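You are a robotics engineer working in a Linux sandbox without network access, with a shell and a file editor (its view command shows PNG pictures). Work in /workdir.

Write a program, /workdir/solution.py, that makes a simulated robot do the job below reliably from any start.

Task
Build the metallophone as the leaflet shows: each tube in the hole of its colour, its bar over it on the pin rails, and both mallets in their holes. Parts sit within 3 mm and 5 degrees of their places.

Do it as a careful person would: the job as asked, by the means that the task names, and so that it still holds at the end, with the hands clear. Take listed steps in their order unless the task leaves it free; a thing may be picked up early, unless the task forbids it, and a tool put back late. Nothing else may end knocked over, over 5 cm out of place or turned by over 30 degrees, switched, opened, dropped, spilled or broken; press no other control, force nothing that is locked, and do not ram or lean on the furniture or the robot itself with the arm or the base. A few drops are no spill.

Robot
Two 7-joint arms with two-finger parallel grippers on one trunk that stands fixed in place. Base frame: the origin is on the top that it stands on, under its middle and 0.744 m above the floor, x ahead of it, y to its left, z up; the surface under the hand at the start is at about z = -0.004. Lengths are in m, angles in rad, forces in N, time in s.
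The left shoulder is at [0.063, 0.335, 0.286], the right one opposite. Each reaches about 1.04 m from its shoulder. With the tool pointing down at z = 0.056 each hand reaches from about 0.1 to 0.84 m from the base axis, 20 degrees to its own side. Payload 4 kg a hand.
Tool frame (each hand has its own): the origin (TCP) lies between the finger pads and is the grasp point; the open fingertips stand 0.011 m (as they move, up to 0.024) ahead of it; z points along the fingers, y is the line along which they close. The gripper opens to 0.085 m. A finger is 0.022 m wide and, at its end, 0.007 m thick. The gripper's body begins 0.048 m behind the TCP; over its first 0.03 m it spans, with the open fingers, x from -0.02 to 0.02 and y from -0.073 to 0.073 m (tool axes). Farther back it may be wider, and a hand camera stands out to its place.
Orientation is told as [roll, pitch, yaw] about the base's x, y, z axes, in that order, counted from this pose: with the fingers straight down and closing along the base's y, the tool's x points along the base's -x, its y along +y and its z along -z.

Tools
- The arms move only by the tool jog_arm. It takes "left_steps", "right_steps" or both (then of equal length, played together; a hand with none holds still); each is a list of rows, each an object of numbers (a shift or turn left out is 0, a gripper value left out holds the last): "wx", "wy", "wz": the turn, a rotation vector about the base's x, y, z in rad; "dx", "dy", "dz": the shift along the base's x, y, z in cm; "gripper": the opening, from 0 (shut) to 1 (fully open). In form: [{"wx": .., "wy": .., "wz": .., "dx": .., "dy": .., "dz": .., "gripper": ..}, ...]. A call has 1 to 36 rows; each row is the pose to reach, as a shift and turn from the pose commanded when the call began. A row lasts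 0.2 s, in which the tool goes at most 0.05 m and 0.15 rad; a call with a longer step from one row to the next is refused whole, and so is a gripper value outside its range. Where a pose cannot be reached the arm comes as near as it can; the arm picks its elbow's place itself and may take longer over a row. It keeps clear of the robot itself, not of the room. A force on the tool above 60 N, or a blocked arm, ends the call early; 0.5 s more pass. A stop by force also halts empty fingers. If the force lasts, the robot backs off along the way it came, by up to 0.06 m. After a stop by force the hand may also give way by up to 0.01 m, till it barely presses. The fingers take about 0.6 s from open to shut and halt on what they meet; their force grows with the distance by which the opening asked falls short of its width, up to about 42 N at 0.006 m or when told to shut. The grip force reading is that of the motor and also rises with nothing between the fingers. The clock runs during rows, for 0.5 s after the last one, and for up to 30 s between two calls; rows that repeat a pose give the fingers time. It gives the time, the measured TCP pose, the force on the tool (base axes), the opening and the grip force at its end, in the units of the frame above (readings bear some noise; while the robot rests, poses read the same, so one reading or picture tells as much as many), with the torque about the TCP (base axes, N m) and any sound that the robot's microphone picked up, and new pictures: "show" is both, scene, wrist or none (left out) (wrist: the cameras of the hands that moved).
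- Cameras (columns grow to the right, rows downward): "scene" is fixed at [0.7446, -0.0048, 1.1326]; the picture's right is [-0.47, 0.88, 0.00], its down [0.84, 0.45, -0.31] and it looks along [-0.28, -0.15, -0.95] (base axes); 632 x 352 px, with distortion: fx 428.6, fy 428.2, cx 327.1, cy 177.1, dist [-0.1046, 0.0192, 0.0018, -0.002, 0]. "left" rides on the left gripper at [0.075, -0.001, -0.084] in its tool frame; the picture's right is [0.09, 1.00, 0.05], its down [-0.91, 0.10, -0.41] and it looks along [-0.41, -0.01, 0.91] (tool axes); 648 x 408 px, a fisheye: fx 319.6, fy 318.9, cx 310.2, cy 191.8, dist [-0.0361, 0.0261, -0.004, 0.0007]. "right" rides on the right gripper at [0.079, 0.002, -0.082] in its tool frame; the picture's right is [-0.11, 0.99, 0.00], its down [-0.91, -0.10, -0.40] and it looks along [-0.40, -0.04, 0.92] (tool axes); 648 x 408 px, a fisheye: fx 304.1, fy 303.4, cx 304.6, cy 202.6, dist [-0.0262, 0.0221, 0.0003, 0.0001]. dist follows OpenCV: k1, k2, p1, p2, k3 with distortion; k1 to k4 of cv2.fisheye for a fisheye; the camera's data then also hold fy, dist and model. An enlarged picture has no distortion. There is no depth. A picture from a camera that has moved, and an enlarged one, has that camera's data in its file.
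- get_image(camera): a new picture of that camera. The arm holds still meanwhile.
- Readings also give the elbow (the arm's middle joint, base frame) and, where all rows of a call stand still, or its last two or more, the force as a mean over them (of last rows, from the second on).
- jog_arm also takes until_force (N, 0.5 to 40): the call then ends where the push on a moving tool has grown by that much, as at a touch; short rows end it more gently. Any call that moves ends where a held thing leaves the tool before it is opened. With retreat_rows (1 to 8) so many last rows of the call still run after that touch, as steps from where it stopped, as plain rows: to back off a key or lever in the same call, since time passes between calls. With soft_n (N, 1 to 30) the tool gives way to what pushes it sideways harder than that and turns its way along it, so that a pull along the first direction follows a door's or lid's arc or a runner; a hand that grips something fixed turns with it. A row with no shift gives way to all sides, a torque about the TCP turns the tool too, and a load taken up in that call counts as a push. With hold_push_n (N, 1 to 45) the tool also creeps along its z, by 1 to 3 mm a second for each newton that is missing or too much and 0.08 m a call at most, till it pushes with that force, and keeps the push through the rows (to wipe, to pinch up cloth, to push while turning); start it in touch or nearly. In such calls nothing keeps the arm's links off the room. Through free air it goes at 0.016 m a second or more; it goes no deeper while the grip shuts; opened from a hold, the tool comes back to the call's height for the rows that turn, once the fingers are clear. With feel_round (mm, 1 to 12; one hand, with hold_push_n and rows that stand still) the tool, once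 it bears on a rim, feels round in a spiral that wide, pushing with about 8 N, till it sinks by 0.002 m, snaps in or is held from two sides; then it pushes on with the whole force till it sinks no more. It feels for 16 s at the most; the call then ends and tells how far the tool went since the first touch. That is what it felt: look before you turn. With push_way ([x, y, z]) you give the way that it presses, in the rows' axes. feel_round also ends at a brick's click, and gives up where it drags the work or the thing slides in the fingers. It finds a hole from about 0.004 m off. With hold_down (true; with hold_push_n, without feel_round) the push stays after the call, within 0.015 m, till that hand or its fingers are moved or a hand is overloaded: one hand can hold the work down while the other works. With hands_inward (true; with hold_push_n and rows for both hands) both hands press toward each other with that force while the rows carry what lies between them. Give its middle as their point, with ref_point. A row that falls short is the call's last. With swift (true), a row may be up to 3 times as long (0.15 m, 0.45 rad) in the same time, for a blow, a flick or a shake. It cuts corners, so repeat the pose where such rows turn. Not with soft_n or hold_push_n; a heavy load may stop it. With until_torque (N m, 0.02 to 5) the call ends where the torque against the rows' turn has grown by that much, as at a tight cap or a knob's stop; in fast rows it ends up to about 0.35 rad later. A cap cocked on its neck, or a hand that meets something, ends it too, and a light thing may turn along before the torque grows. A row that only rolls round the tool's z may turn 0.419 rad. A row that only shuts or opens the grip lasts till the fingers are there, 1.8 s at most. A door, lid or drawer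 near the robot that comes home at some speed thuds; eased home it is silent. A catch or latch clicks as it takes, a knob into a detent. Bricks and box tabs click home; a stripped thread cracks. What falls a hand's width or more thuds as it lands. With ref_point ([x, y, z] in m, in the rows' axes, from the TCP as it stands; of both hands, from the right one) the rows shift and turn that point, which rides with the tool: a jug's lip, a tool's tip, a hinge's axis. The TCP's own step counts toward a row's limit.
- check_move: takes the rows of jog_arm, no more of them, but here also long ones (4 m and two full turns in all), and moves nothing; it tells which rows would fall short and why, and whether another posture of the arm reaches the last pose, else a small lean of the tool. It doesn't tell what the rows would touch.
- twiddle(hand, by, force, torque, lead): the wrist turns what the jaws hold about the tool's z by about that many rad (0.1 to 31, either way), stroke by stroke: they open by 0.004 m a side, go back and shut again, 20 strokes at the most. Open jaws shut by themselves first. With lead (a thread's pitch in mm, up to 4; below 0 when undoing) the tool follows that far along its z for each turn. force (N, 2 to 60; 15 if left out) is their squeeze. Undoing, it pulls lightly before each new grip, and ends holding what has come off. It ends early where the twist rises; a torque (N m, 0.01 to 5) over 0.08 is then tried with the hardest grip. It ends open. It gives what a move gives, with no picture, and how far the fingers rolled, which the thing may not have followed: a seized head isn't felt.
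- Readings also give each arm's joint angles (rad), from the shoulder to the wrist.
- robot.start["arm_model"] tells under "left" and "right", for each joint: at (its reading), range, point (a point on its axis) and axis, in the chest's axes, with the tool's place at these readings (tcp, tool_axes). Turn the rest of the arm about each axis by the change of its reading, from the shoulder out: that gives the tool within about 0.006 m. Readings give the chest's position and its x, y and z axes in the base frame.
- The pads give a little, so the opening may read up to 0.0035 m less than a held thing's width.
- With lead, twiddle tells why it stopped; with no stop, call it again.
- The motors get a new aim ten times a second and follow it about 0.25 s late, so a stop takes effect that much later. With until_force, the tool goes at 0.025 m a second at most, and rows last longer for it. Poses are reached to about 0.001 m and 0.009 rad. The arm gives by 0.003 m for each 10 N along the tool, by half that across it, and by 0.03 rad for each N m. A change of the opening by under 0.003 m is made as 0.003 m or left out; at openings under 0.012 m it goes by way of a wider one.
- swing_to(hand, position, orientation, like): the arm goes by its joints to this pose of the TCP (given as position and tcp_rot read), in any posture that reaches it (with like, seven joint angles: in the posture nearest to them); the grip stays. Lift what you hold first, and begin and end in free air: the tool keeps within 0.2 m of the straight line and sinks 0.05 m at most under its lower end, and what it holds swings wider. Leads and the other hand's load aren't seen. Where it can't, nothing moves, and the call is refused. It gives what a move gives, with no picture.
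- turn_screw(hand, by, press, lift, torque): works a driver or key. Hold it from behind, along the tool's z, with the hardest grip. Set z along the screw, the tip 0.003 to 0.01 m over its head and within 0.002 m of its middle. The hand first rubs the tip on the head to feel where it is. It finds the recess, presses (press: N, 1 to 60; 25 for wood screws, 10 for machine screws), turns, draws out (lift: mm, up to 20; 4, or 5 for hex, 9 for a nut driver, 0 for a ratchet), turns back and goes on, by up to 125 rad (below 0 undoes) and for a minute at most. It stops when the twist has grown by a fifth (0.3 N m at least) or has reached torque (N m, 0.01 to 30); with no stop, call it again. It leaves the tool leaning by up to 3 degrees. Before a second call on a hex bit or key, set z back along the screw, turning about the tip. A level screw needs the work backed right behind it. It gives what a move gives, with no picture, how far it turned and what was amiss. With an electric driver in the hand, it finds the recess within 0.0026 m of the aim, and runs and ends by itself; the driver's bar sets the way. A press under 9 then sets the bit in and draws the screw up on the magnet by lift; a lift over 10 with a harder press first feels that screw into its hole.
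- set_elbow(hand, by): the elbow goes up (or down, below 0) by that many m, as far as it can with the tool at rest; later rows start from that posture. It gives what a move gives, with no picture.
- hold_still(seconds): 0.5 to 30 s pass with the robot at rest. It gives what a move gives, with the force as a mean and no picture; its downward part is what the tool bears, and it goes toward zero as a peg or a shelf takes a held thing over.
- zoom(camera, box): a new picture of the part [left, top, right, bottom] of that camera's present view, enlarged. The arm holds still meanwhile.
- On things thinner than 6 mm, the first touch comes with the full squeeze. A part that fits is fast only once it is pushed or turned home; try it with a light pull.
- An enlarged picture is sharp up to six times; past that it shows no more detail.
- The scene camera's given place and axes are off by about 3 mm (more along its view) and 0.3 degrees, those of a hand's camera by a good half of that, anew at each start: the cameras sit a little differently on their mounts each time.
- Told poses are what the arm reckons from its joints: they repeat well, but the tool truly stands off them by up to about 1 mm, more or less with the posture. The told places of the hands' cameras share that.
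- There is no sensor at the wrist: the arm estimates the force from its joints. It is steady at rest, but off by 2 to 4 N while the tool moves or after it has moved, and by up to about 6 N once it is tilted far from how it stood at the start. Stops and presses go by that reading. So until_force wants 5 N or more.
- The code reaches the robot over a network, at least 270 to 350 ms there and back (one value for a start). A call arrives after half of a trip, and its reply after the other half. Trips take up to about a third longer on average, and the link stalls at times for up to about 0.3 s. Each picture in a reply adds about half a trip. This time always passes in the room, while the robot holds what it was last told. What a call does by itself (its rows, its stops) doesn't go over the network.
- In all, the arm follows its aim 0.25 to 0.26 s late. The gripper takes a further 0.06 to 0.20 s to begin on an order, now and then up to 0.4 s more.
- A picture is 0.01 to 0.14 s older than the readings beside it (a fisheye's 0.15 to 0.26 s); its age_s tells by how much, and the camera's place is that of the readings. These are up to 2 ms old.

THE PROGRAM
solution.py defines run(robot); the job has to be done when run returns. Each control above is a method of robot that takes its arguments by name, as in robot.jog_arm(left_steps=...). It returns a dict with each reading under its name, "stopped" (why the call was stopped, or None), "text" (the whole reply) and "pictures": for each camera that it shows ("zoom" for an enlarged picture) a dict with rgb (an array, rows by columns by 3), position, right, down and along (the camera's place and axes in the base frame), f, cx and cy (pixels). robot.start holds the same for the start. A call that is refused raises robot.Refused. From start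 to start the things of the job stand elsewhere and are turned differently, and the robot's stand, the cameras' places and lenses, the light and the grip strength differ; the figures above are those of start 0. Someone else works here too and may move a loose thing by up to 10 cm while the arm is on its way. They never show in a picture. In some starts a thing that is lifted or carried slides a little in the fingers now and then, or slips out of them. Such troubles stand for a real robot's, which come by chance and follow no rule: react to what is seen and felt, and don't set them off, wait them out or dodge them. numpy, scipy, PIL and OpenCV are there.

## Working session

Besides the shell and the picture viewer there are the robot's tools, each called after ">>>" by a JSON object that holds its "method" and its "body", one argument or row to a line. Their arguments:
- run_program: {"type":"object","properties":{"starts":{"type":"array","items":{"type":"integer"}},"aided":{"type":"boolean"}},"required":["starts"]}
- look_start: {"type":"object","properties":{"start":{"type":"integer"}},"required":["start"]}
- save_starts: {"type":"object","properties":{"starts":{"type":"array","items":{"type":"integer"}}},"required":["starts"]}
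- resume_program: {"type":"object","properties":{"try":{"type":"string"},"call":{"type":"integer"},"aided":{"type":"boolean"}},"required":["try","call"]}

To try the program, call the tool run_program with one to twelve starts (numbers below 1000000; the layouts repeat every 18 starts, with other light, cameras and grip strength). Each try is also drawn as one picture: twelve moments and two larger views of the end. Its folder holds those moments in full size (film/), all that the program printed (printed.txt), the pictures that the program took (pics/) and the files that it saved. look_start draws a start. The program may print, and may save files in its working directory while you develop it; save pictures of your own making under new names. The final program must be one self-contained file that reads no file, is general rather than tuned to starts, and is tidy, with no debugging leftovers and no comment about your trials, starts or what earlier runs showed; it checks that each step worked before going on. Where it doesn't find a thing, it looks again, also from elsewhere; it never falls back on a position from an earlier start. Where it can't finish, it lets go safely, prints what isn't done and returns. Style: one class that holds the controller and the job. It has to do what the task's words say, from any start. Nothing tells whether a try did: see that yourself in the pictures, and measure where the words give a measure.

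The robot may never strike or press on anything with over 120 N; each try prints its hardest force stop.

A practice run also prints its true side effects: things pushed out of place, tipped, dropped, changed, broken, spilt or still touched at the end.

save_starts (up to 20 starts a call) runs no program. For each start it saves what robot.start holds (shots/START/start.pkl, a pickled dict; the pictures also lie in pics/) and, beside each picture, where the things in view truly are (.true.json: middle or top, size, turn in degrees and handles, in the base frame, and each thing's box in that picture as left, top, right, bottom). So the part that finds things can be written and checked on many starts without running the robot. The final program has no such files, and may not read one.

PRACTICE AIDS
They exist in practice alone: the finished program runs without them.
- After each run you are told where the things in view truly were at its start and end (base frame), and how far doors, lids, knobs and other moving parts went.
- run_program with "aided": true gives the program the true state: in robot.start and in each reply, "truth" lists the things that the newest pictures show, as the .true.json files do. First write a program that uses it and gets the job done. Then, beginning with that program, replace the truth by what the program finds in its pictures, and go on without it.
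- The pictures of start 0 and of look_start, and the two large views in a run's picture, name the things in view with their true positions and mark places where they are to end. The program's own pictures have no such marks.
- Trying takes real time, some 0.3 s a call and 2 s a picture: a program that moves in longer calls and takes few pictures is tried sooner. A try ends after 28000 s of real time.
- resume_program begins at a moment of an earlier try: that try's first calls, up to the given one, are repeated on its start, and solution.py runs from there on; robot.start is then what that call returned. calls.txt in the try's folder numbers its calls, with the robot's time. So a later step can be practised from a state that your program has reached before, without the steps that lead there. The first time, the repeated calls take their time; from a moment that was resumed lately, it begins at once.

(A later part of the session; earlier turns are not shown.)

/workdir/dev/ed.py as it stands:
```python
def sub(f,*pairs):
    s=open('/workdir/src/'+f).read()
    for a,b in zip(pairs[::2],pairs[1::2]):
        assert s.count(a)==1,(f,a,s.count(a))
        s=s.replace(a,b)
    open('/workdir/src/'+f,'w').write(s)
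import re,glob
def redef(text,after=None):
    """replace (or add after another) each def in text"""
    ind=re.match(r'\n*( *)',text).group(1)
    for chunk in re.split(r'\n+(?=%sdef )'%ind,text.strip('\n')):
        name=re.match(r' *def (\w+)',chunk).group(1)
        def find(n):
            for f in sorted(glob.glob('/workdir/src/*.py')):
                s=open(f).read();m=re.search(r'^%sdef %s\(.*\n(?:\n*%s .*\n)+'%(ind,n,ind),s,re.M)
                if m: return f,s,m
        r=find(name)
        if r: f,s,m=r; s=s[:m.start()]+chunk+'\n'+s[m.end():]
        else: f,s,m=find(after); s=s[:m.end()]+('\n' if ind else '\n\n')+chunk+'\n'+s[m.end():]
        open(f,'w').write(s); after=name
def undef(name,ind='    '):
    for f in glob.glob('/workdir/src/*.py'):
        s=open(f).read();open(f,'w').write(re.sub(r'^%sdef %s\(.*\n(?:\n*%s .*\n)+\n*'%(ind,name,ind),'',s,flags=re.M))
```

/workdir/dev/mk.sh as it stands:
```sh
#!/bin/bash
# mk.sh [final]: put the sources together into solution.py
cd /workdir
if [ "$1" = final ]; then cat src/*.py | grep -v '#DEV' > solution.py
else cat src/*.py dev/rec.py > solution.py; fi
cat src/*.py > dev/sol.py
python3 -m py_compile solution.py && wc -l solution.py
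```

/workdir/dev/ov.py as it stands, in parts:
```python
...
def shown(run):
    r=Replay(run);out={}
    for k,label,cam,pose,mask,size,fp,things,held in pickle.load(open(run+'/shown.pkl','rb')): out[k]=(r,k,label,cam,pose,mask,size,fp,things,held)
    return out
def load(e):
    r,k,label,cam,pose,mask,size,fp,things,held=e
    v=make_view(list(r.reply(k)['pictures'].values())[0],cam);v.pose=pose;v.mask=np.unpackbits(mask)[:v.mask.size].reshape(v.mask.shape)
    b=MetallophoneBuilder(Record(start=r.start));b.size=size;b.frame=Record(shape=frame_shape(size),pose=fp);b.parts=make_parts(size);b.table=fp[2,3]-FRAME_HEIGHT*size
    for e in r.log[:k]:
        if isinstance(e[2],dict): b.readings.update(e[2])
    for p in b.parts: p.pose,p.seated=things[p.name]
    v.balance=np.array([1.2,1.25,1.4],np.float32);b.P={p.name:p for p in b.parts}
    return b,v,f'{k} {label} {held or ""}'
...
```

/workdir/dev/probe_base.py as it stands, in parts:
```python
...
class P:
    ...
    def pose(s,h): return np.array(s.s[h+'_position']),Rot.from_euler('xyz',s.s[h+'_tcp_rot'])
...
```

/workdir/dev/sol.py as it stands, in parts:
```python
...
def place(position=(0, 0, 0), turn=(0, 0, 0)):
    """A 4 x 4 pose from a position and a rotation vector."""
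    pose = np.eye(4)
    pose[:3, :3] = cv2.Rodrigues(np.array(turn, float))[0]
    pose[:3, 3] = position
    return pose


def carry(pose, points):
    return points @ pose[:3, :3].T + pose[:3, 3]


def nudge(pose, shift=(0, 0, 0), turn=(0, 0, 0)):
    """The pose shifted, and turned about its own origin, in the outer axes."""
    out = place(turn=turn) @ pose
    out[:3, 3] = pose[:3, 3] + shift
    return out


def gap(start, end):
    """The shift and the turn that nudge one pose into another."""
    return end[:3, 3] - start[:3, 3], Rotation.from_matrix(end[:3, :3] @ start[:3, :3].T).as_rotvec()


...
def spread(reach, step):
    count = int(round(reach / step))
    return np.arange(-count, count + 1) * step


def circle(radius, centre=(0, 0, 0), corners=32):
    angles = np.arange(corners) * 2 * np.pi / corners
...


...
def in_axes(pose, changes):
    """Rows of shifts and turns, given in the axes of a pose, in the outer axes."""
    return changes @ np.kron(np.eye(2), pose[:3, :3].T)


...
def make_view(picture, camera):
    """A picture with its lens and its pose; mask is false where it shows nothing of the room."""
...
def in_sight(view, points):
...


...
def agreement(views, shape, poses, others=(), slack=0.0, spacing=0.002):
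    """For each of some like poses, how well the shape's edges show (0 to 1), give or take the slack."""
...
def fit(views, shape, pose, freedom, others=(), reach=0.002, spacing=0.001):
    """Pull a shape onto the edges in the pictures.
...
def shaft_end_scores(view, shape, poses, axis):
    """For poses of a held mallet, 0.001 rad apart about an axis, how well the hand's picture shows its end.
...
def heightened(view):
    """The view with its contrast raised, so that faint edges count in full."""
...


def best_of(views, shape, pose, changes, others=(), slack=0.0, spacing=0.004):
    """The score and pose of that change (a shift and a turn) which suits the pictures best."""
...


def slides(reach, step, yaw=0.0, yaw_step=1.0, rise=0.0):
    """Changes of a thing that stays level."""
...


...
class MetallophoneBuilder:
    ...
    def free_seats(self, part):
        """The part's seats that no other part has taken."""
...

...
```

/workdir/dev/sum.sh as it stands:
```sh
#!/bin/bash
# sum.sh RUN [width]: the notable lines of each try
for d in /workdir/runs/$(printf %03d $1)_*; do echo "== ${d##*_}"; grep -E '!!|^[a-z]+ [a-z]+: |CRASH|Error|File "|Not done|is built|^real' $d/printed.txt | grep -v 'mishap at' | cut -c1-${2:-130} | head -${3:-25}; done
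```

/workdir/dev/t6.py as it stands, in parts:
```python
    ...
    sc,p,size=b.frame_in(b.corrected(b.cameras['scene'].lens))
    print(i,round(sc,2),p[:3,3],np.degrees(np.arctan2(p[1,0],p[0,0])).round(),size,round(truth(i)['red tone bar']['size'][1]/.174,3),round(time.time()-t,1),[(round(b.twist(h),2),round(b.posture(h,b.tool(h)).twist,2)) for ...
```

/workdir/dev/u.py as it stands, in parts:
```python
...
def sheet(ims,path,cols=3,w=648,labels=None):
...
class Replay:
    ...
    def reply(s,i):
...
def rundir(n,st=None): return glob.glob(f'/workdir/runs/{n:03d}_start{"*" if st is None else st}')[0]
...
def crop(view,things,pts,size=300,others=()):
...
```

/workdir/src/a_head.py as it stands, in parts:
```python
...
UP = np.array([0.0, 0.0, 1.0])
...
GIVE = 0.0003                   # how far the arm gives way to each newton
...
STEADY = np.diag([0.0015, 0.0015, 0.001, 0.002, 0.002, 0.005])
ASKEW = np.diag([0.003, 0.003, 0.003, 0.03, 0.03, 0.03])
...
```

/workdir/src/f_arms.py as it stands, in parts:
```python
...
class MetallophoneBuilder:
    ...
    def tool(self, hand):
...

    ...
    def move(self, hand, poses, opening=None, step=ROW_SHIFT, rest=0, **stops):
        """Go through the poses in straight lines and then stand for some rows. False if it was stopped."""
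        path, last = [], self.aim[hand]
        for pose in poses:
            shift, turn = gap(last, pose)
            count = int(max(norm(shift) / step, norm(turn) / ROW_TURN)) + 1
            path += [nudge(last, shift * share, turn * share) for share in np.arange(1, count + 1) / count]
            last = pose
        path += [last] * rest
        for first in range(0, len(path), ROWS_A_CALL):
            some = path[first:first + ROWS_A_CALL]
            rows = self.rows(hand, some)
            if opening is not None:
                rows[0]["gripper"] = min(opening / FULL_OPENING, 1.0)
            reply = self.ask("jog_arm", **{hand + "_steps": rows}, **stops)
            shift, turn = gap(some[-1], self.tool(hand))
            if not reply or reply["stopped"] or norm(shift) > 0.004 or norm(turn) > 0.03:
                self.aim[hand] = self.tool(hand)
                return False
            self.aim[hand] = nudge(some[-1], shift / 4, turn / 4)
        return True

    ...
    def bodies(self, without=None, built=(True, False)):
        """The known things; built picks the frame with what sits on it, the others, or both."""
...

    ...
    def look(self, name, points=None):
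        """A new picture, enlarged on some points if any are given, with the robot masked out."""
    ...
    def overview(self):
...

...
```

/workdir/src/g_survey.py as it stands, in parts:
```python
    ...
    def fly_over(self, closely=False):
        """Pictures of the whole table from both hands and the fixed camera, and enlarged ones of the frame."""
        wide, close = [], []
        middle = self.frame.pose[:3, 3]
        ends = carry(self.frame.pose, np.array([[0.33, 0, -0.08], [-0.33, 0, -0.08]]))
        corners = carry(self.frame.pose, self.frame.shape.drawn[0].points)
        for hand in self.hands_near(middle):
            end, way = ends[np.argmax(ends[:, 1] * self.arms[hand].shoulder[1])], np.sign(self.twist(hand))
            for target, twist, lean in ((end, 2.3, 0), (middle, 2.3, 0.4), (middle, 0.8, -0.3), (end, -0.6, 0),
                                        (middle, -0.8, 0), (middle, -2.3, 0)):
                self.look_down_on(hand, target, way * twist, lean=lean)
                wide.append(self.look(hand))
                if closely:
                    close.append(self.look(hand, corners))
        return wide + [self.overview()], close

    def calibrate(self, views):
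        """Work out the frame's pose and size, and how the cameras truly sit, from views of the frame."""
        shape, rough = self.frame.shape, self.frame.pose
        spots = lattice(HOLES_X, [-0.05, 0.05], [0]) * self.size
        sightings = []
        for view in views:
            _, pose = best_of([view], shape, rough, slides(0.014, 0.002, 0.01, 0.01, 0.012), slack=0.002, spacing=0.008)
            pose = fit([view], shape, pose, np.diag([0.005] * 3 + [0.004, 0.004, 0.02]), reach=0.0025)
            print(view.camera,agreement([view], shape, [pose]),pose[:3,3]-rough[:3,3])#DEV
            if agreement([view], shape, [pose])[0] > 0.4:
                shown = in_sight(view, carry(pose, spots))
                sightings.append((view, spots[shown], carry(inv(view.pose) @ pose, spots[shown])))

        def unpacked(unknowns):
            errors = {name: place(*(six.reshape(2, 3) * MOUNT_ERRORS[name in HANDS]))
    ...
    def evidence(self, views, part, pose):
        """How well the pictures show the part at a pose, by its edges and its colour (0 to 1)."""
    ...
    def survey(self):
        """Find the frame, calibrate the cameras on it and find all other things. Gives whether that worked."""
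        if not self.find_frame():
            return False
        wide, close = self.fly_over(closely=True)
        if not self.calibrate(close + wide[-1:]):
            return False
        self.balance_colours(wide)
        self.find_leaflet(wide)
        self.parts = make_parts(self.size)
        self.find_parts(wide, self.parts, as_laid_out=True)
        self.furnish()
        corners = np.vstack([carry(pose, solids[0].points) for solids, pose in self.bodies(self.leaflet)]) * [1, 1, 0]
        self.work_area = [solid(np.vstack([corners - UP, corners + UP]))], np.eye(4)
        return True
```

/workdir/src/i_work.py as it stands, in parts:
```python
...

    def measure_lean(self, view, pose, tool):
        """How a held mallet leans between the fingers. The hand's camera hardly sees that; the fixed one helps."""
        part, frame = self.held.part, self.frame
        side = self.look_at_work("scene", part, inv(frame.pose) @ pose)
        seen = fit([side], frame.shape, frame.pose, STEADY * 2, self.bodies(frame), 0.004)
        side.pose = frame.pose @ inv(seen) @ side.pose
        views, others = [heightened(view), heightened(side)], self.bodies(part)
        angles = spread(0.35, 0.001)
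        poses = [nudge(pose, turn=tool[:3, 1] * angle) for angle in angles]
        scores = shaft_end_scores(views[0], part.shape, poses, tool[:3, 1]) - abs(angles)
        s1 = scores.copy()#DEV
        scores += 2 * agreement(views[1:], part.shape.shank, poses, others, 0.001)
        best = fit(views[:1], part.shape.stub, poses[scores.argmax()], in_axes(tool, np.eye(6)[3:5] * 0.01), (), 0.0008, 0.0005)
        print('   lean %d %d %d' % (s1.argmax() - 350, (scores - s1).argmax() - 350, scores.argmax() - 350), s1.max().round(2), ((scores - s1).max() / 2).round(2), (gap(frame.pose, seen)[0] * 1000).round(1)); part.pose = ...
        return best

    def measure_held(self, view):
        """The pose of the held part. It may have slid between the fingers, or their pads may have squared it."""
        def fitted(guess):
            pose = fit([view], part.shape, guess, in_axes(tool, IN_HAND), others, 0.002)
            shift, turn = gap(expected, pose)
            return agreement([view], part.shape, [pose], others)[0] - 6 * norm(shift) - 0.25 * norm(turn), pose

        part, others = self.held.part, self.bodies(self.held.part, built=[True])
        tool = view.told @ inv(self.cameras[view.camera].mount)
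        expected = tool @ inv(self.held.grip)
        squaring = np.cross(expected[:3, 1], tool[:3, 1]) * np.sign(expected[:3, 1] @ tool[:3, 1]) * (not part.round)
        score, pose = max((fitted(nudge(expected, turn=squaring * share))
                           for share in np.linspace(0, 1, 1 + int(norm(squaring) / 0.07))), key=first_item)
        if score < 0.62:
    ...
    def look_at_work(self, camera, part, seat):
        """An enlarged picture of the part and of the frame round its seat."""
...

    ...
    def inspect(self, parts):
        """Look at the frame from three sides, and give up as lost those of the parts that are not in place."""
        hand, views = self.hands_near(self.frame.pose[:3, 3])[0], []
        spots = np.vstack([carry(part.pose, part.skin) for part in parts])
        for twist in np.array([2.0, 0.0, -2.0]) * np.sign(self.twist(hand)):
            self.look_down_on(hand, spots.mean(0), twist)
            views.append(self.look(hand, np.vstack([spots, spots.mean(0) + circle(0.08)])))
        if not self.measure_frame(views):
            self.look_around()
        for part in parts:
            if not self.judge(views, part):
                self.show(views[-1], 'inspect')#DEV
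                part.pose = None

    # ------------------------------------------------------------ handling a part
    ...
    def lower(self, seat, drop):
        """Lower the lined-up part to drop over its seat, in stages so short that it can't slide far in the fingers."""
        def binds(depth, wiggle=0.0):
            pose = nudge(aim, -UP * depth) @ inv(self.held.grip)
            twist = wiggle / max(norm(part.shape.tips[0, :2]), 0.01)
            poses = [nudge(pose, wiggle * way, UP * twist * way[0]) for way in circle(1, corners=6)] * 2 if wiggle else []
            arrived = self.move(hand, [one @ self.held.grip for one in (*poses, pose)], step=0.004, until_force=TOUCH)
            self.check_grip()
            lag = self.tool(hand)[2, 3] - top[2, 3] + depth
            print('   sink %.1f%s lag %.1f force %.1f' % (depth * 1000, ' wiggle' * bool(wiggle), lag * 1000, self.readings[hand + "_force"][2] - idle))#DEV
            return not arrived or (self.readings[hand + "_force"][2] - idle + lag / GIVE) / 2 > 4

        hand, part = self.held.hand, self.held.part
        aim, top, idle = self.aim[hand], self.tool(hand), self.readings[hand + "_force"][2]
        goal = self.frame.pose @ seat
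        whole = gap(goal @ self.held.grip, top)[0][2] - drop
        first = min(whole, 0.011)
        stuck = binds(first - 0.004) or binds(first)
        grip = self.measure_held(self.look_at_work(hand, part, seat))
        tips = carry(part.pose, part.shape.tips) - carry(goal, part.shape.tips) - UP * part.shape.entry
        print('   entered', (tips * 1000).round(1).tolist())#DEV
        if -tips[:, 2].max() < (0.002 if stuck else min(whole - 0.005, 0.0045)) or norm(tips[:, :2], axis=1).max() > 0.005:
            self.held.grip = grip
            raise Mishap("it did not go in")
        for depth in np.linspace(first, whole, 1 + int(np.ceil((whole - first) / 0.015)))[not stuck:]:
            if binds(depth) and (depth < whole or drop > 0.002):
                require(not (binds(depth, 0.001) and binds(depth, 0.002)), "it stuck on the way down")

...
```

```bash
cd /workdir; dev/sum.sh 16 130 14
```

```text
== start2
   !! check right hand would fall short: row 22, 23, 24, 25, 26, 27 (row 22: the arm would meet the other arm; short by 0.062 m an
teal tube: the arm could not get there
   !! no route
teal tube: the arm could not get there
   !! no route
teal tube: the arm could not get there
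   !! check right hand would fall short: row 14, 15, 16, 17, 18, 19, 20 (row 14: the arm would meet the other arm; short by 0.015 
teal tube: the arm could not get there
   !! check right hand would fall short: row 23, 24, 25, 26, 27 (row 23: the arm would meet the other arm; short by 0.045 m and 0.
teal tube: the arm could not get there
second rail: it has turned in the fingers
  !! stopped 428 stopped in row 4 (left hand): the held thing left the tool; the commanded pose is now the measured one
teal bar: it slipped out of the fingers
   !! follow 0.72 [-0.1, -0.5, 0.1] [0, 0, -1]
== start3
first rail: it has turned in the fingers
The metallophone is built.
real 1153 cpu 112 calls 610
== start4
teal tube: it is no longer where it was seen
   !! follow 0.76 [-0.5, -0.6, -0.2] [0, 0, 0]
first rail: it has turned in the fingers
second mallet: it did not go in
The metallophone is built.
real 1312 cpu 118 calls 669
== start6
   !! follow 0.75 [-0.1, -0.0, -0.1] [0, 0, 0]
red tube: it is nowhere to be seen
   !! follow 0.75 [-0.1, 0.1, -0.1] [0, 0, -1]
red tube: neither hand can take it
   !! follow 0.75 [0.1, -0.0, -0.1] [0, 0, 1]
red tube: it is nowhere to be seen
   !! follow 0.75 [-0.0, -0.0, -0.0] [0, 0, -1]
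red tube: neither hand can take it
first rail: it has turned in the fingers
first mallet: it did not go in
  !! stopped 779 stopped in row 3 (right hand): the force on the tool changed by as much as was asked; the commanded pose now lies
first mallet: it does not sit in its place
   !! follow 0.73 [0.3, 0.3, -0.1] [0, 0, 0]
first mallet: it is nowhere to be seen
== start7
second rail: it has turned in the fingers
The metallophone is built.
real 1094 cpu 101 calls 546
== start8
second mallet: it did not go in
The metallophone is built.
real 1228 cpu 106 calls 614
```

```bash
cd /workdir; dev/sum.sh 16 110 60 | sed -n '/start2/,/start3/p' | tail -n +14; dev/sum.sh 16 110 60 | sed -n '/start6/,/start7/p' | tail -n +15; echo; grep -m22 'found' runs/016_start6/printed.txt | sed 's/np.float64//g; s/array//' | head -4; grep 'found red tube' runs/016_start6/printed.txt | sed 's/np.float64//g; s/array//'; sed -n '/^first mallet/,/does not sit/p' runs/016_start6/printed.txt | grep -v miss | tail -32 | cut -c1-120
```

```text
teal bar: it slipped out of the fingers
   !! follow 0.72 [-0.1, -0.5, 0.1] [0, 0, -1]
The metallophone is built.
real 1305 cpu 142 calls 662
== start3
first mallet: it is nowhere to be seen
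   !! follow 0.74 [-0.2, -0.1, -0.0] [0, 0, 0]
first mallet: neither hand can take it
   !! follow 0.73 [0.1, -0.0, -0.1] [0, 0, 0]
first mallet: it is nowhere to be seen
   !! follow 0.74 [-0.2, -0.0, 0.0] [0, 0, 0]
first mallet: it is nowhere to be seen
Not done: red tube, first mallet
real 1986 cpu 330 calls 1030
== start7

   found red tube ((0.7), ([-0.3099,  0.142 , -0.0229]), (1.0))
   found orange tube ((0.71), ([-0.4172,  0.1029, -0.0316]), (1.0))
   found yellow tube ((0.73), ([ 0.384 ,  0.1061, -0.0392]), (1.0))
   found green tube ((0.75), ([-0.1871,  0.1616, -0.0428]), (1.0))
   found red tube ((0.7), ([-0.3099,  0.142 , -0.0229]), (1.0))
   found red tube None
   found red tube ((0.25), ([ 0.3591, -0.0742, -0.0806]), (0.04))
   found red tube None
   found red tube ((0.27), ([ 0.3594, -0.0743, -0.0806]), (0.04))
   found red tube None
   found red tube None
   found red tube None
   found red tube None
second mallet right 1652.0 973
   pick 0.59 [1.3, -0.5, 0.0] [8, 28, -1]
   closed -0.77 [0.1, 0.3, 0.0] [0, 4, 1]
   lean 0 56 -2 1.66 0.66 [-0.4 -1.5 -0. ]
   held 0.83 [-0.0, 0.0, -0.2] [5, -3, -3]
   frame 0.74 [-0.6, -1.2, -0.6] [0, 0, 0]
   lean 0 55 -3 1.95 0.72 [ 0.4 -0.8 -0.1]
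   held 0.82 [0.0, 0.1, -0.1] [0, 0, -4]
   frame 0.76 [0.4, 0.3, -0.3] [0, 0, 0]
   lean 0 53 3 1.94 0.7 [-0.3 -0.8 -0. ]
   held 0.84 [0.0, -0.0, -0.0] [0, 0, -4]
   frame 0.75 [-0.2, -0.1, -0.3] [0, 0, -1]
   sink 7.0 lag 0.3 force 0.1
   sink 11.0 lag 0.3 force 0.2
   lean -24 55 -22 1.86 0.75 [ 0.1 -1.1  0. ]
   held 0.85 [-0.3, -0.0, 0.3] [2, -9, 0]
   entered [[1.2, -1.8, -8.2]]
   sink 23.7 lag 0.5 force 2.6
   sink 36.4 lag -0.3 force 0.3
   sink 49.0 lag -0.3 force 1.4
   sink 61.7 lag 0.5 force 0.2
   sink 74.4 lag -0.1 force 4.2
   sink 87.1 lag 3.0 force 6.8
   frame 0.78 [-0.2, -0.8, -0.0] [0, 0, 0]
   judge second mallet off 3.0 0.71 [-0.3, -1.0, 2.4] [-2, -4, 7]
   frame 0.79 [1.1, 1.9, 1.4] [1, 1, 1]
   judge second mallet off 1.1 0.67 [0.3, -0.2, 0.2] [2, 0, 1]
   frame 0.79 [-0.1, 0.2, -0.2] [0, 0, 0]
   judge second mallet off 1.1 0.68 [-0.1, -0.0, 0.0] [-1, 0, -2]
Not done: red tube, first mallet
real 1986 cpu 330 calls 1030
                                                                                                                        
```

View /workdir/runs/016_start6/film.png

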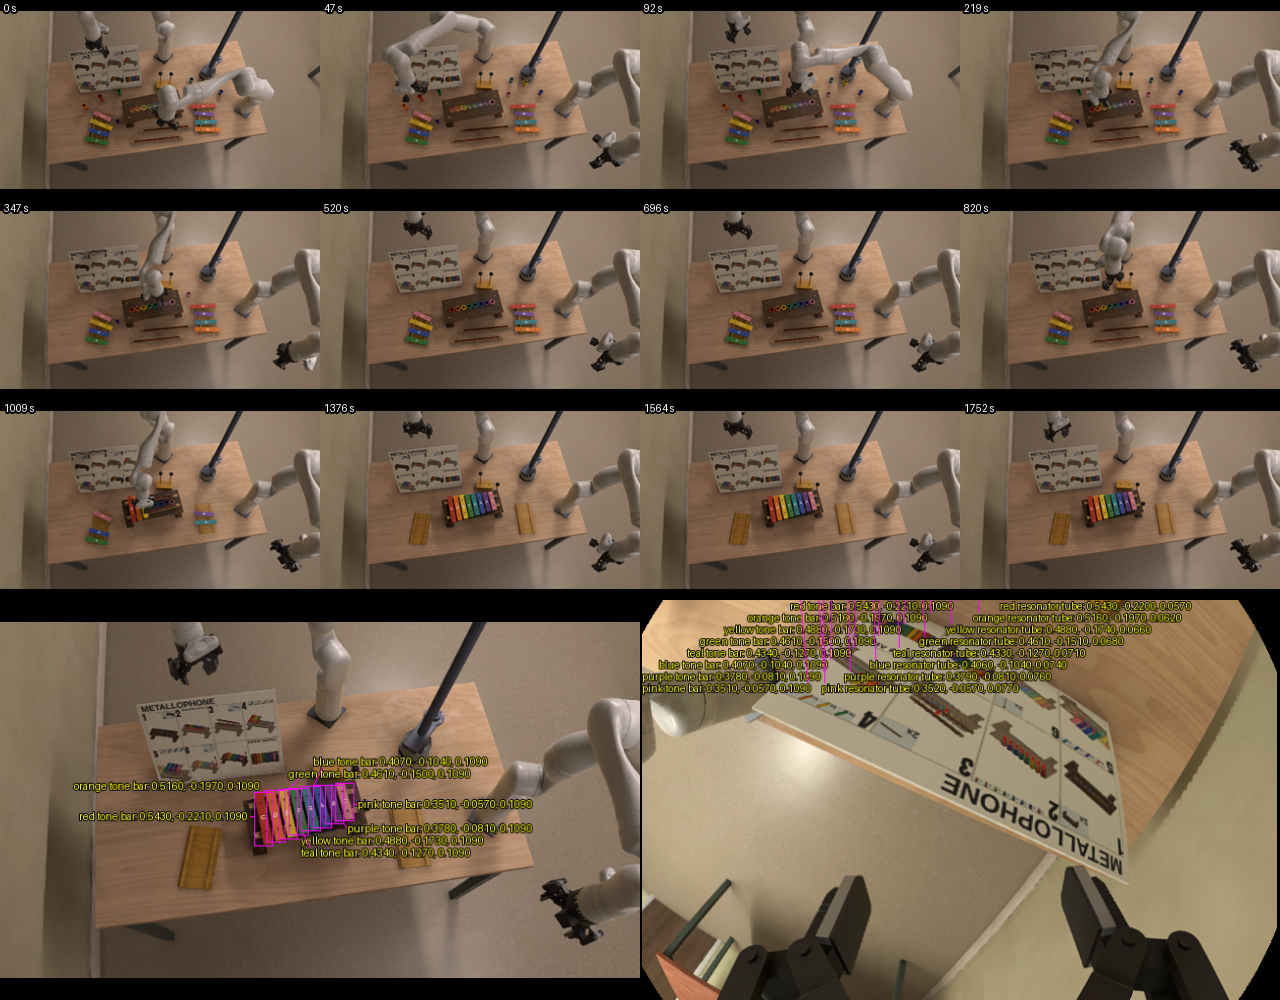

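```bash
cd /workdir; grep -E 'judge red tube' -B1 runs/016_start6/printed.txt;  grep -E -B12 'judge first mallet' runs/016_start6/printed.txt | grep -E 'sink|judge|entered|frame'; python3 - <<'EOF'
import re,glob,numpy as np
for d in sorted(glob.glob('/workdir/runs/016_*')):
    D={}
    t=open(d+'/printed.txt').read()
    for m in re.finditer(r'judge \w+ (\w+) off ([\d.]+) ([\d.]+)',t): D.setdefault(m[1],[]).append((float(m[2]),float(m[3])))
    print(d[-7:],' | '.join('%s off %.1f/%.1f sc %.2f'%(k,np.median(v,0)[0],np.max(v,0)[0],np.min(v,0)[1]) for k,v in D.items()),'wiggles',t.count('wiggle'), re.findall(r'sink (?:8[5-9]|9\d).\d lag (\S+) force (\S+)\n   frame',t))
EOF
grep -h '^frame' runs/016_*/printed.txt | cut -c1-80;  grep -h calib runs/016_*/printed.txt | cut -c1-40; grep -B3 -A3 'no longer' runs/016_start4/printed.txt | cut -c1-150;  grep 'found teal' runs/016_start[24]/printed.txt
```

```text
   frame 0.94 [-0.1, -0.0, 0.1] [1, 2, -2]
   judge red tube off 0.4 0.73 [-0.2, -0.1, -0.2] [-1, -6, 3]
--
   frame 0.79 [-0.3, -0.4, -0.4] [1, 1, -1]
   judge red tube off 2.7 0.71 [-0.4, 0.7, -2.6] [-3, -11, -1]
   sink 23.5 lag 1.4 force 17.4
   sink 23.5 wiggle lag -0.8 force 15.6
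   sink 23.5 wiggle lag -2.0 force 12.3
   sink 36.1 lag -4.7 force 5.3
   sink 36.1 wiggle lag -2.6 force -0.8
   sink 48.6 lag 6.6 force -0.7
   sink 48.6 wiggle lag 0.8 force -2.8
   sink 61.1 lag 0.3 force -1.7
   sink 73.7 lag 0.6 force 0.0
   sink 86.2 lag 0.9 force 0.1
   frame 0.79 [-0.6, -0.5, 0.2] [0, 0, 0]
   judge first mallet off 3.1 0.69 [-1.3, 3.5, 0.8] [-24, -7, -2]
   frame 0.82 [0.4, 0.1, 0.2] [0, 0, 1]
   judge first mallet off 3.7 0.63 [-0.7, 0.2, 0.8] [-4, -7, 3]
_start2 tube off 0.7/1.0 sc 0.38 | rail off 1.8/1.9 sc 0.78 | bar off 1.2/1.9 sc 0.75 | mallet off 1.1/1.6 sc 0.56 wiggles 4 [('0.6', '1.6'), ('0.5', '0.4')]
_start3 tube off 0.7/3.0 sc 0.52 | rail off 1.4/2.1 sc 0.88 | bar off 0.9/1.8 sc 0.63 | mallet off 1.1/2.4 sc 0.80 wiggles 1 [('1.3', '3.2'), ('2.5', '6.0')]
_start4 tube off 0.5/1.0 sc 0.54 | rail off 1.0/1.1 sc 0.84 | bar off 1.2/1.9 sc 0.60 | mallet off 2.4/2.5 sc 0.76 wiggles 2 [('1.9', '5.6'), ('2.0', '5.9')]
_start6 tube off 0.8/2.7 sc 0.51 | rail off 1.4/2.2 sc 0.86 | bar off 1.1/1.8 sc 0.56 | mallet off 3.0/3.7 sc 0.63 wiggles 8 [('0.9', '0.1'), ('3.0', '6.8')]
_start7 tube off 0.6/1.9 sc 0.61 | rail off 1.0/1.5 sc 0.77 | bar off 0.9/1.5 sc 0.64 | mallet off 1.2/1.6 sc 0.61 wiggles 0 [('0.9', '1.1'), ('-0.1', '3.7')]
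_start8 tube off 0.8/2.5 sc 0.55 | rail off 1.0/1.4 sc 0.85 | bar off 1.0/1.5 sc 0.63 | mallet off 0.9/1.6 sc 0.79 wiggles 4 []
frame left 0.7493404056040198 [0.378  0.242  0.0974] 1.02
frame left 0.7367307091745172 [0.416  0.1675 0.0894] 0.94
frame right 0.6596110600024931 [ 0.412  -0.1715  0.0974] 1.02
frame right 0.5669521111977286 [ 0.4495 -0.1415  0.0894] 0.94
frame right 0.5913135577744865 [ 0.4805 -0.156   0.1014] 1.06
frame right 0.7607761968630342 [ 0.4695 -0.132   0.0894] 0.94
calib [  1.6   0.9  -1.1   4.  -14.7  -0
calib [ 2.  -1.4 -0.1 -2.3 23.6  0.2 -0.
calib [-0.4  2.   1.5 -8.6 35.1  0.4  0.
calib [-2.9  3.1 -1.6 -3.3 32.2  0.7  0.
calib [-0.6 -2.1  6.9  2.7 18.   1.2 -0.
calib [-0.6 -1.1  1.3 -6.3 -9.4  0.1  0.
   judge green tube off 0.7 0.54 [0.3, 0.2, -0.5] [-8, 2, -3]
teal tube right 295.8 166
   pick 0.02 [-0.2, -1.2, -0.0] [0, 0, 1]
teal tube: it is no longer where it was seen
  !! mishap at 171
   !! follow 0.76 [-0.5, -0.6, -0.2] [0, 0, 0]
   found teal tube (np.float64(0.54), array([-0.4324,  0.0629, -0.0895]), np.float64(0.07))
runs/016_start2/printed.txt:   found teal tube (np.float64(0.51), array([ 0.2125,  0.1667, -0.051 ]), np.float64(1.0))
runs/016_start2/printed.txt:   found teal bar (np.float64(0.69), array([ 0.3792, -0.144 , -0.0859]), np.float64(1.0))
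runs/016_start2/printed.txt:   found teal bar (np.float64(0.66), array([ 0.3837, -0.147 , -0.0844]), np.float64(1.0))
runs/016_start4/printed.txt:   found teal tube (np.float64(0.68), array([-0.4183,  0.0203, -0.0535]), np.float64(1.0))
runs/016_start4/printed.txt:   found teal bar (np.float64(0.67), array([ 0.3469, -0.1636, -0.0903]), np.float64(1.0))
runs/016_start4/printed.txt:   found teal tube (np.float64(0.54), array([-0.4324,  0.0629, -0.0895]), np.float64(0.07))
```

```bash
cd /workdir/dev; cat > lg.py <<'EOF'
import sys
from u import *
from sol import *
L=pickle.load(open(rundir(int(sys.argv[1]),int(sys.argv[2]))+'/log.pkl','rb'))
for k in range(int(sys.argv[3]),int(sys.argv[4])+1):
    n,a,r,_=L[k]
    if n=='jog_arm':
        h=list(a)[0].split('_')[0];print(k,h[0],len(a[h+'_steps']),(np.array(r[h+'_position'])*1000).round(1).tolist(),r[h+'_tcp_rot'],r[h+'_force'],r[h+'_gripper_width'],'STOP' if r['stopped'] else '')
EOF
python3 lg.py 16 6 764 786; sed -n '/^first mallet/,/judge first mallet/p' ../runs/016_start6/printed.txt | grep -E 'held|entered|lean|sink (7|11)\.' ; cd ..; grep -h -B2 wiggle runs/016_start[2348]/printed.txt | cut -c1-70
```

```text
765 r 2 [280.1, -77.9, 291.0] [-0.014, -0.052, 2.101] [-1.3, 1.7, 2.2] 0.022 
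768 r 2 [280.6, -76.6, 288.2] [-0.014, -0.054, 2.101] [-1.0, 1.7, 10.8] 0.022 
771 r 3 [280.5, -76.5, 285.6] [-0.023, -0.051, 2.103] [-0.5, 1.4, 19.8] 0.022 
772 r 14 [280.4, -77.9, 278.4] [-0.011, -0.054, 2.107] [-1.1, 0.8, 16.8] 0.022 
773 r 18 [279.7, -77.7, 277.0] [-0.006, -0.05, 2.1] [0.1, 1.2, 14.4] 0.0216 
774 r 3 [280.6, -77.6, 268.9] [-0.009, -0.054, 2.098] [-1.9, 1.3, 19.6] 0.0216 
775 r 13 [280.0, -77.7, 266.7] [-0.011, -0.049, 2.105] [-1.7, 0.7, 17.8] 0.0216 
776 r 18 [279.6, -77.7, 265.5] [-0.007, -0.044, 2.103] [-0.6, -1.6, 14.5] 0.0216 
777 r 3 [278.6, -79.0, 250.2] [-0.003, -0.045, 2.103] [-1.5, 1.0, 7.5] 0.02 
778 r 14 [280.4, -77.4, 252.3] [-0.012, -0.049, 2.098] [1.7, 0.1, 1.4] 0.02 
779 r 3 [280.9, -77.2, 249.0] [-0.012, -0.051, 2.096] [-1.7, 0.2, 1.5] 0.0191 STOP
780 r 14 [279.1, -77.9, 243.2] [-0.009, -0.047, 2.11] [0.6, 0.4, -0.6] 0.0187 
781 r 4 [279.2, -77.8, 230.2] [-0.008, -0.047, 2.103] [-0.2, 2.9, 0.5] 0.0187 
782 r 4 [279.1, -78.0, 217.9] [-0.009, -0.047, 2.1] [-0.3, 2.2, 2.2] 0.0187 
783 r 4 [279.8, -78.0, 205.7] [-0.009, -0.056, 2.1] [-0.7, 2.2, 2.3] 0.0187 
784 r 1 [279.7, -78.1, 205.5] [-0.009, -0.056, 2.1] [-0.7, 2.1, 2.4] 0.0253 
785 r 4 [279.3, -78.3, 235.5] [-0.009, -0.056, 2.1] [1.3, 2.0, 0.7] 0.0253 
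   lean 104 71 73 0.76 0.77 [ 0.3 -2.   0.2]
   held 0.84 [0.2, -0.9, -0.2] [-3, 43, 1]
   lean 112 63 67 0.47 0.68 [-0.  -1.9  0.3]
   held 0.85 [-0.5, -0.0, 0.5] [-1, 1, 1]
   lean 110 62 59 0.51 0.69 [ 0.  -2.1  0.3]
   held 0.83 [-0.3, -0.0, 0.3] [0, -6, 1]
   lean 59 65 61 0.3 0.73 [ 0.2 -2.   0.3]
   held 0.83 [-0.1, 0.0, 0.1] [0, 3, 1]
   sink 7.0 lag 4.0 force 8.3
   lean 111 65 61 0.66 0.72 [-0.1 -2.2  0.4]
   held 0.83 [-0.2, -0.0, 0.1] [-5, 2, 1]
   entered [[-0.7, -0.1, -0.2]]
   lean 99 63 66 0.84 0.76 [-0.1 -2.3  0.3]
   held 0.84 [0.1, 0.0, -0.1] [1, 7, 1]
   lean 52 62 60 0.31 0.74 [-0.1 -2.1  0.2]
   held 0.82 [-0.3, -0.0, 0.3] [0, -3, 1]
   lean 66 61 62 0.3 0.69 [ 0.1 -2.1  0.3]
   held 0.82 [-0.3, -0.0, 0.3] [0, 7, 1]
   lean 113 62 64 0.35 0.73 [ 0.1 -2.3  0.3]
   held 0.81 [-0.7, -0.0, 0.6] [0, 6, 1]
   sink 7.0 lag 4.2 force 8.6
   lean 101 65 57 0.61 0.77 [ 0.1 -2.2  0.3]
   held 0.77 [-1.7, -0.1, 1.5] [-4, 6, 1]
   entered [[-0.4, 1.6, -2.2]]
   sink 11.0 lag 5.6 force 17.6
   sink 11.0 wiggle lag -1.6 force 14.6
   sink 11.0 wiggle lag -3.0 force 12.2
   lean 0 56 -2 1.66 0.66 [-0.4 -1.5 -0. ]
   held 0.83 [-0.0, 0.0, -0.2] [5, -3, -3]
   lean 0 55 -3 1.95 0.72 [ 0.4 -0.8 -0.1]
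   held 0.82 [0.0, 0.1, -0.1] [0, 0, -4]
   lean 0 53 3 1.94 0.7 [-0.3 -0.8 -0. ]
   held 0.84 [0.0, -0.0, -0.0] [0, 0, -4]
   sink 7.0 lag 0.3 force 0.1
   sink 11.0 lag 0.3 force 0.2
   lean -24 55 -22 1.86 0.75 [ 0.1 -1.1  0. ]
   held 0.85 [-0.3, -0.0, 0.3] [2, -9, 0]
   entered [[1.2, -1.8, -8.2]]
   entered [[0.2, 0.0, -5.0]]
   sink 11.0 lag 3.3 force 9.4
   sink 11.0 wiggle lag 0.8 force 5.8
   sink 11.0 wiggle lag -1.4 force 0.5
--
   entered [[0.6, 0.3, -5.1]]
   sink 11.0 lag 3.0 force 6.3
   sink 11.0 wiggle lag -1.4 force -1.2
--
   entered [[0.7, 0.7, -5.3]]
   sink 11.0 lag 2.5 force 4.9
   sink 11.0 wiggle lag -1.0 force -1.0
--
   entered [[0.3, 0.0, -5.9]]
   sink 11.0 lag 1.9 force 6.6
   sink 11.0 wiggle lag -1.1 force 0.6
--
   entered [[0.7, -0.1, -5.7]]
   sink 11.0 lag 3.1 force 8.2
   sink 11.0 wiggle lag -1.7 force 0.3
--
   entered [[-0.2, 0.0, -4.7]]
   sink 11.0 lag 2.5 force 6.6
   sink 11.0 wiggle lag -0.9 force -0.1
--
   entered [[0.2, -1.0, -5.2]]
   sink 11.0 lag 3.5 force 6.6
   sink 11.0 wiggle lag -1.1 force 0.5
--
   entered [[0.8, -0.1, -5.7]]
   sink 11.0 lag 2.5 force 6.1
   sink 11.0 wiggle lag -0.7 force 1.0
--
   entered [[0.6, 0.1, -5.3]]
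   sink 11.0 lag 3.0 force 6.7
   sink 11.0 wiggle lag -2.0 force -0.3
--
   entered [[0.1, 0.2, -4.9]]
   sink 11.0 lag 2.5 force 8.3
   sink 11.0 wiggle lag -1.3 force -1.9
```

```bash
cd /workdir/dev; cat > t25.py <<'EOF'
from ov import *
ims=[];labs=[]
run,st=int(sys.argv[1]),int(sys.argv[2])
S=shown(rundir(run,st))
for name,n in (('first',int(sys.argv[3])),('second',int(sys.argv[4]))):
    for k in [k for k,e in S.items() if e[2] in('held','side') and e[-1]==name+' mallet'][:2*n]:
        e=S[k];b,v,l=load(e);p=b.P[e[-1]]
        pts=carry(p.pose,p.skin) if e[2]=='side' else carry(p.pose,p.shape.tips)+circle(.035)
        ims.append(crop(v,[(p.shape,p.pose)],pts,260));labs.append(f'{st} {k}')
sheet(ims,'../v/s.png',6,260,labs)
EOF
python3 t25.py 16 6 5 1; grep -h '   lean' ../runs/016_start[23478]/printed.txt | cut -d[ -f1 | sed 's/ *lean//' | tr '\n' '|'
```

```text
 64 58 63 1.09 0.83 | -2 -43 -2 0.95 0.74 | -2 -36 -3 1.58 0.73 | 41 -2 42 0.78 0.93 | 19 4 -2 1.41 0.87 | 8 7 7 1.7 0.82 | 16 5 -3 1.53 0.84 | 10 2 8 1.71 0.84 | 86 92 86 1.31 0.79 | -1 -4 -2 1.88 0.9 | -1 -6 -1 1.94 0.76 | -20 -17 -19 1.9 0.84 | -1 -1 -1 1.85 0.8 | 0 -15 -4 1.97 0.76 | -14 -15 -14 1.93 0.7 | 0 -26 1 1.78 0.92 | 1 0 1 1.83 0.89 | -12 -10 -12 1.77 0.9 | 1 -9 -1 1.36 0.87 | -3 8 9 1.46 0.8 | 16 5 0 1.35 0.8 | -3 7 7 1.58 0.81 | -3 4 -3 1.46 0.8 | 35 3 13 1.09 0.87 | -2 -15 -20 1.24 0.8 | -2 1 -2 1.38 0.81 | 12 18 12 1.5 0.82 | 33 35 34 0.98 0.86 | -3 3 1 1.39 0.81 | 38 32 32 0.42 0.78 | 36 45 47 1.44 0.75 | 21 3 -1 1.24 0.66 | 10 3 0 1.39 0.68 | 44 46 44 0.59 0.7 | -1 -3 -2 1.89 0.83 | 0 -7 -1 1.95 0.79 | 0 -4 -2 1.95 0.79 | -18 -13 -16 1.83 0.81 | 1 -2 0 1.96 0.9 | 1 -6 0 1.94 0.82 | 1 -8 0 1.94 0.81 | -1 -8 -2 1.87 0.82 | 0 -9 -2 1.92 0.84 | -1 -6 -2 1.79 0.9 | 1 -11 -1 1.94 0.81 | 0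 -8 -1 1.84 0.81 | -10 -10 -10 1.89 0.86 |
```

View /workdir/v/s.png

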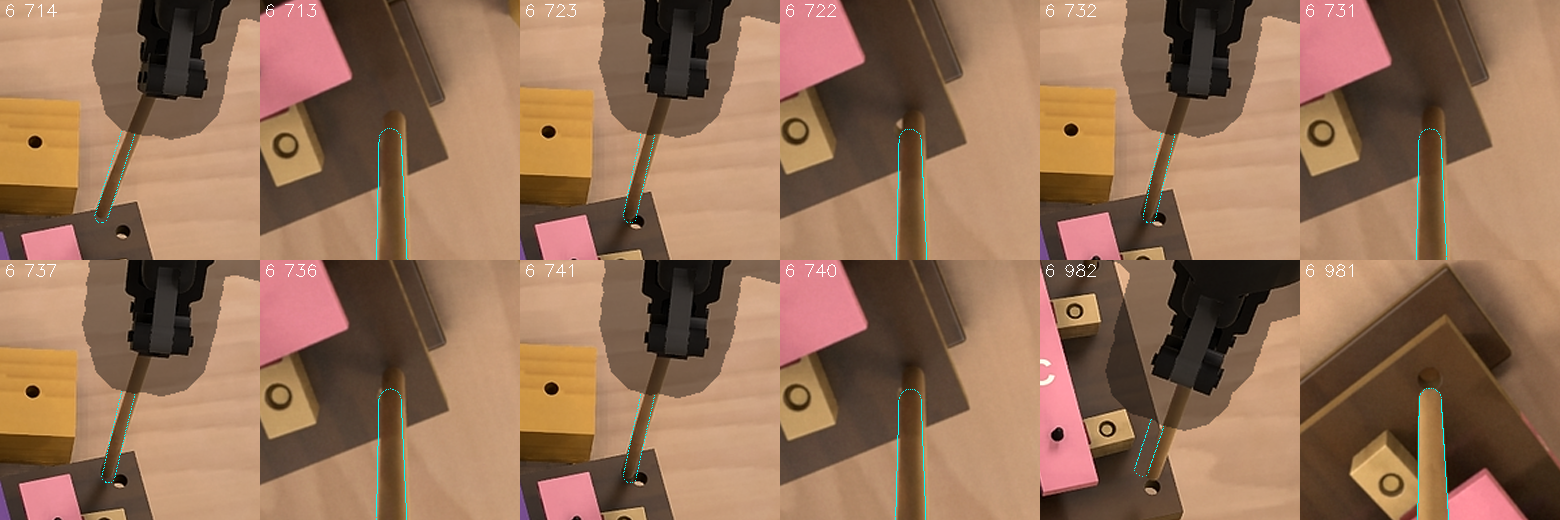

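```bash
cd /workdir/dev; grep -h '^scene' ../runs/01[06]_*/printed.txt; cat > hist.py <<'EOF'
# hist.py RUN START "part name" lastcall [firstcall]: the part's first place in all pictures
from ov import *
S=shown(rundir(int(sys.argv[1]),int(sys.argv[2])));e=S[min(S)];b,v,l=load(e);r=e[0];p=b.P[sys.argv[3]];ims=[];labs=[]
for (k,cam),f in sorted(r.files.items()):
    if int((sys.argv+[40])[5])<=k<=int(sys.argv[4]):
        v=make_view(r.reply(k)['pictures'][cam],cam)
        if in_sight(v,p.pose[None,:3,3])[0]:
            im=crop(v,[(p.shape,p.pose)],p.pose[:3,3]+circle(.08),200)
            if im is not None: ims.append(im);labs.append(str(k))
sheet(ims[-16:],'../v/s.png',8,200,labs[-16:])
EOF
python3 hist.py 16 4 "teal tube" 200; grep -E '^[a-z]+ tube (left|right)' ../runs/016_start4/printed.txt
```

```text
scene [0.657] [-0.0083 -0.0032 -0.0147]
scene [0.6777] [-0.0097 -0.0141 -0.0134]
scene [0.672] [ 0.0002 -0.0061 -0.0042]
scene [0.6467] [-0.0027 -0.0012  0.015 ]
scene [0.6018] [-0.0076  0.0006 -0.0152]
scene [0.6626] [ 0.0065 -0.0061  0.0129]
scene [0.6082] [ 0.0029 -0.0043  0.0141]
scene [0.5741] [ 0.0016 -0.0049  0.016 ]
scene [0.642] [ 0.016  -0.0097  0.0161]
scene [0.6418] [-0.0046 -0.0018 -0.0057]
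red tube right 103.9 66
orange tube right 169.0 91
yellow tube right 208.1 113
green tube left 252.0 140
teal tube right 295.8 166
teal tube right 380.7 215
blue tube left 431.1 238
purple tube right 475.4 261
pink tube right 517.1 282
```

View /workdir/v/s.png

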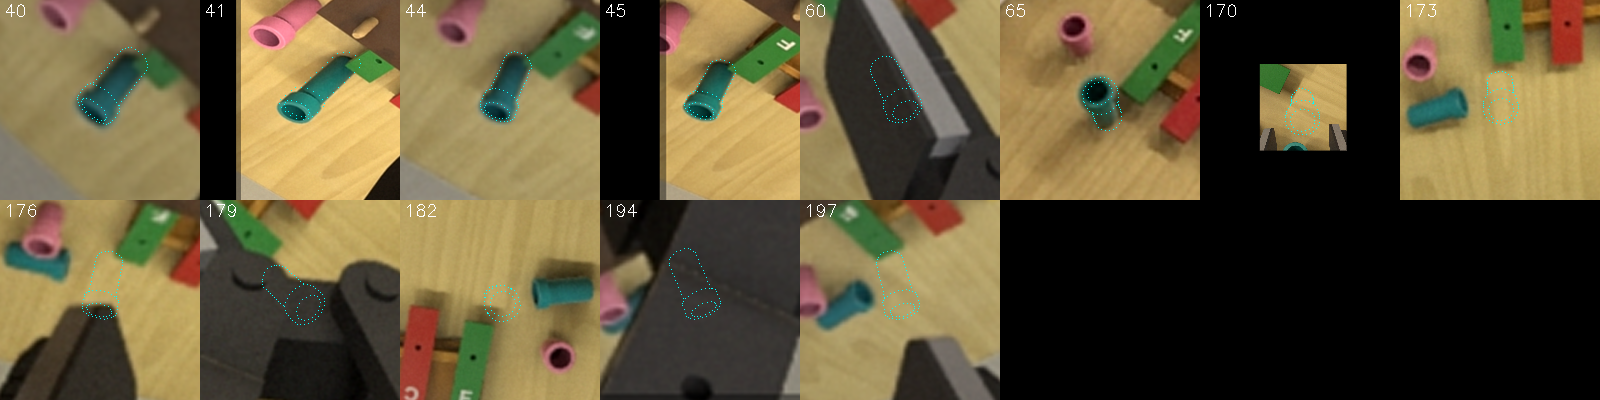

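```bash
cd /workdir/dev && python3 - <<'EOF'
from ed import *
sub('f_arms.py','norm(shift) > 0.004 or norm(turn) > 0.03:','norm(shift) > (0.007 if stops else 0.004) or norm(turn) > 0.03:',
 'self.aim[hand] = nudge(some[-1], shift / 4, turn / 4)','self.aim[hand] = some[-1] if stops else nudge(some[-1], shift / 4, turn / 4)')
sub('g_survey.py','''        if not self.calibrate(close + wide[-1:]):
            return False
''','''        if not all(self.calibrate(close) for _ in range(2)):
            return False
''','''        return wide + [self.overview()], close''','''        wide.append(self.overview())
        return wide, close + [self.look("scene", corners)] if closely else []''',
'''        for view in views:
            _, pose = best_of([view], shape, rough,''','''        for view in map(self.corrected, views):
            _, pose = best_of([view], shape, rough,''')
sub('i_work.py','''            lag = self.tool(hand)[2, 3] - top[2, 3] + depth
''','''            lag, push = self.tool(hand)[2, 3] - top[2, 3] + depth, self.readings[hand + "_force"][2] - idle
''','''(self.readings[hand + "_force"][2] - idle + lag / GIVE) / 2 > 4''','push + max(lag / GIVE, 2) > 8',
'''        stuck = binds(first - 0.004) or binds(first)
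''','''        missed = binds(first - 0.004)
        stuck = missed or binds(first)
''','''        if -tips[:, 2].max() < (0.002 if stuck else min(whole - 0.005, 0.0045)) or norm(tips[:, :2], axis=1).max() > 0.005:''',
'''        if missed or -tips[:, 2].max() < min(whole - 0.005, 0.0035) or norm(tips[:, :2], axis=1).max() > 0.005:''',
'''                self.show(views[-1], 'inspect')#DEV
                part.pose = None
''','''                self.show(views[-1], 'inspect')#DEV
                part.pose = part.pose if part.score > 0.45 else None
''')
redef('''
    def measure_lean(self, view, pose, tool):
        """How a held mallet leans between the fingers. The hand's camera hardly sees that; the fixed one helps."""
        part, frame = self.held.part, self.frame
        side, others = self.look_at_work("scene", part, inv(frame.pose) @ pose), self.bodies(frame)
        _, seen = best_of([side], frame.shape, frame.pose, slides(0.012, 0.001), others, 0.0007, 0.002)
        seen = fit([side], frame.shape, seen, STEADY, others)
        side.pose = fit([view], frame.shape, frame.pose, STEADY, others, 0.003) @ inv(seen) @ side.pose
        views, others = [heightened(view), heightened(side)], self.bodies(part)
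        angles = spread(0.35, 0.001)
        poses = [nudge(pose, turn=tool[:3, 1] * angle) for angle in angles]
        scores = shaft_end_scores(views[0], part.shape, poses, tool[:3, 1]) - abs(angles)
        s1 = scores.copy()#DEV
        scores += 2 * agreement(views[1:], part.shape.shank, poses, others, 0.001)
        best = fit(views, part.shape.stub, poses[scores.argmax()], in_axes(tool, np.eye(6)[3:5] * 0.01), others, 0.0008, 0.0005)
        print('   lean %d %d %d' % (s1.argmax() - 350, (scores - s1).argmax() - 350, gap(pose, best)[1] @ tool[:3, 1] * 1000), s1.max().round(2), ((scores - s1).max() / 2).round(2), (gap(frame.pose, seen)[0] * 1000).round(1)); part.pose = best; self.show(side, 'side')#DEV
        return best

    def judge(self, views, part):
        """Measure a part that was put on the frame, and note whether it sits in its place."""
        pose = part.pose = fit(views, part.shape, part.pose, ASKEW, self.bodies(part), 0.003) if 1 else None
        part.score, bearings = self.evidence(views, part, pose), part.shape.tips + UP * part.shape.entry * part.round
        off = min((carry(pose, bearings) - carry(seat, bearings)[::way]
                   for seat in self.free_seats(part) for way in (1, -1)), key=norm)
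        print('   judge %s off %.1f %.2f z %.1f tilt %.3f' % (part.name, norm(off[:, :2], axis=1).max() * 1000, part.score, off[:, 2].max() * 1000, np.arccos(pose[2, 2])))#DEV
        part.seated = bool(part.score > 0.3 and norm(off[:, :2], axis=1).max() < 0.003 and off[:, 2].max() < 0.004
                           and pose[2, 2] > np.cos(0.06))
        return part.seated
''')
sub('i_work.py',' if 1 else None','')
EOF
./mk.sh
```

```text
1634 solution.py
```

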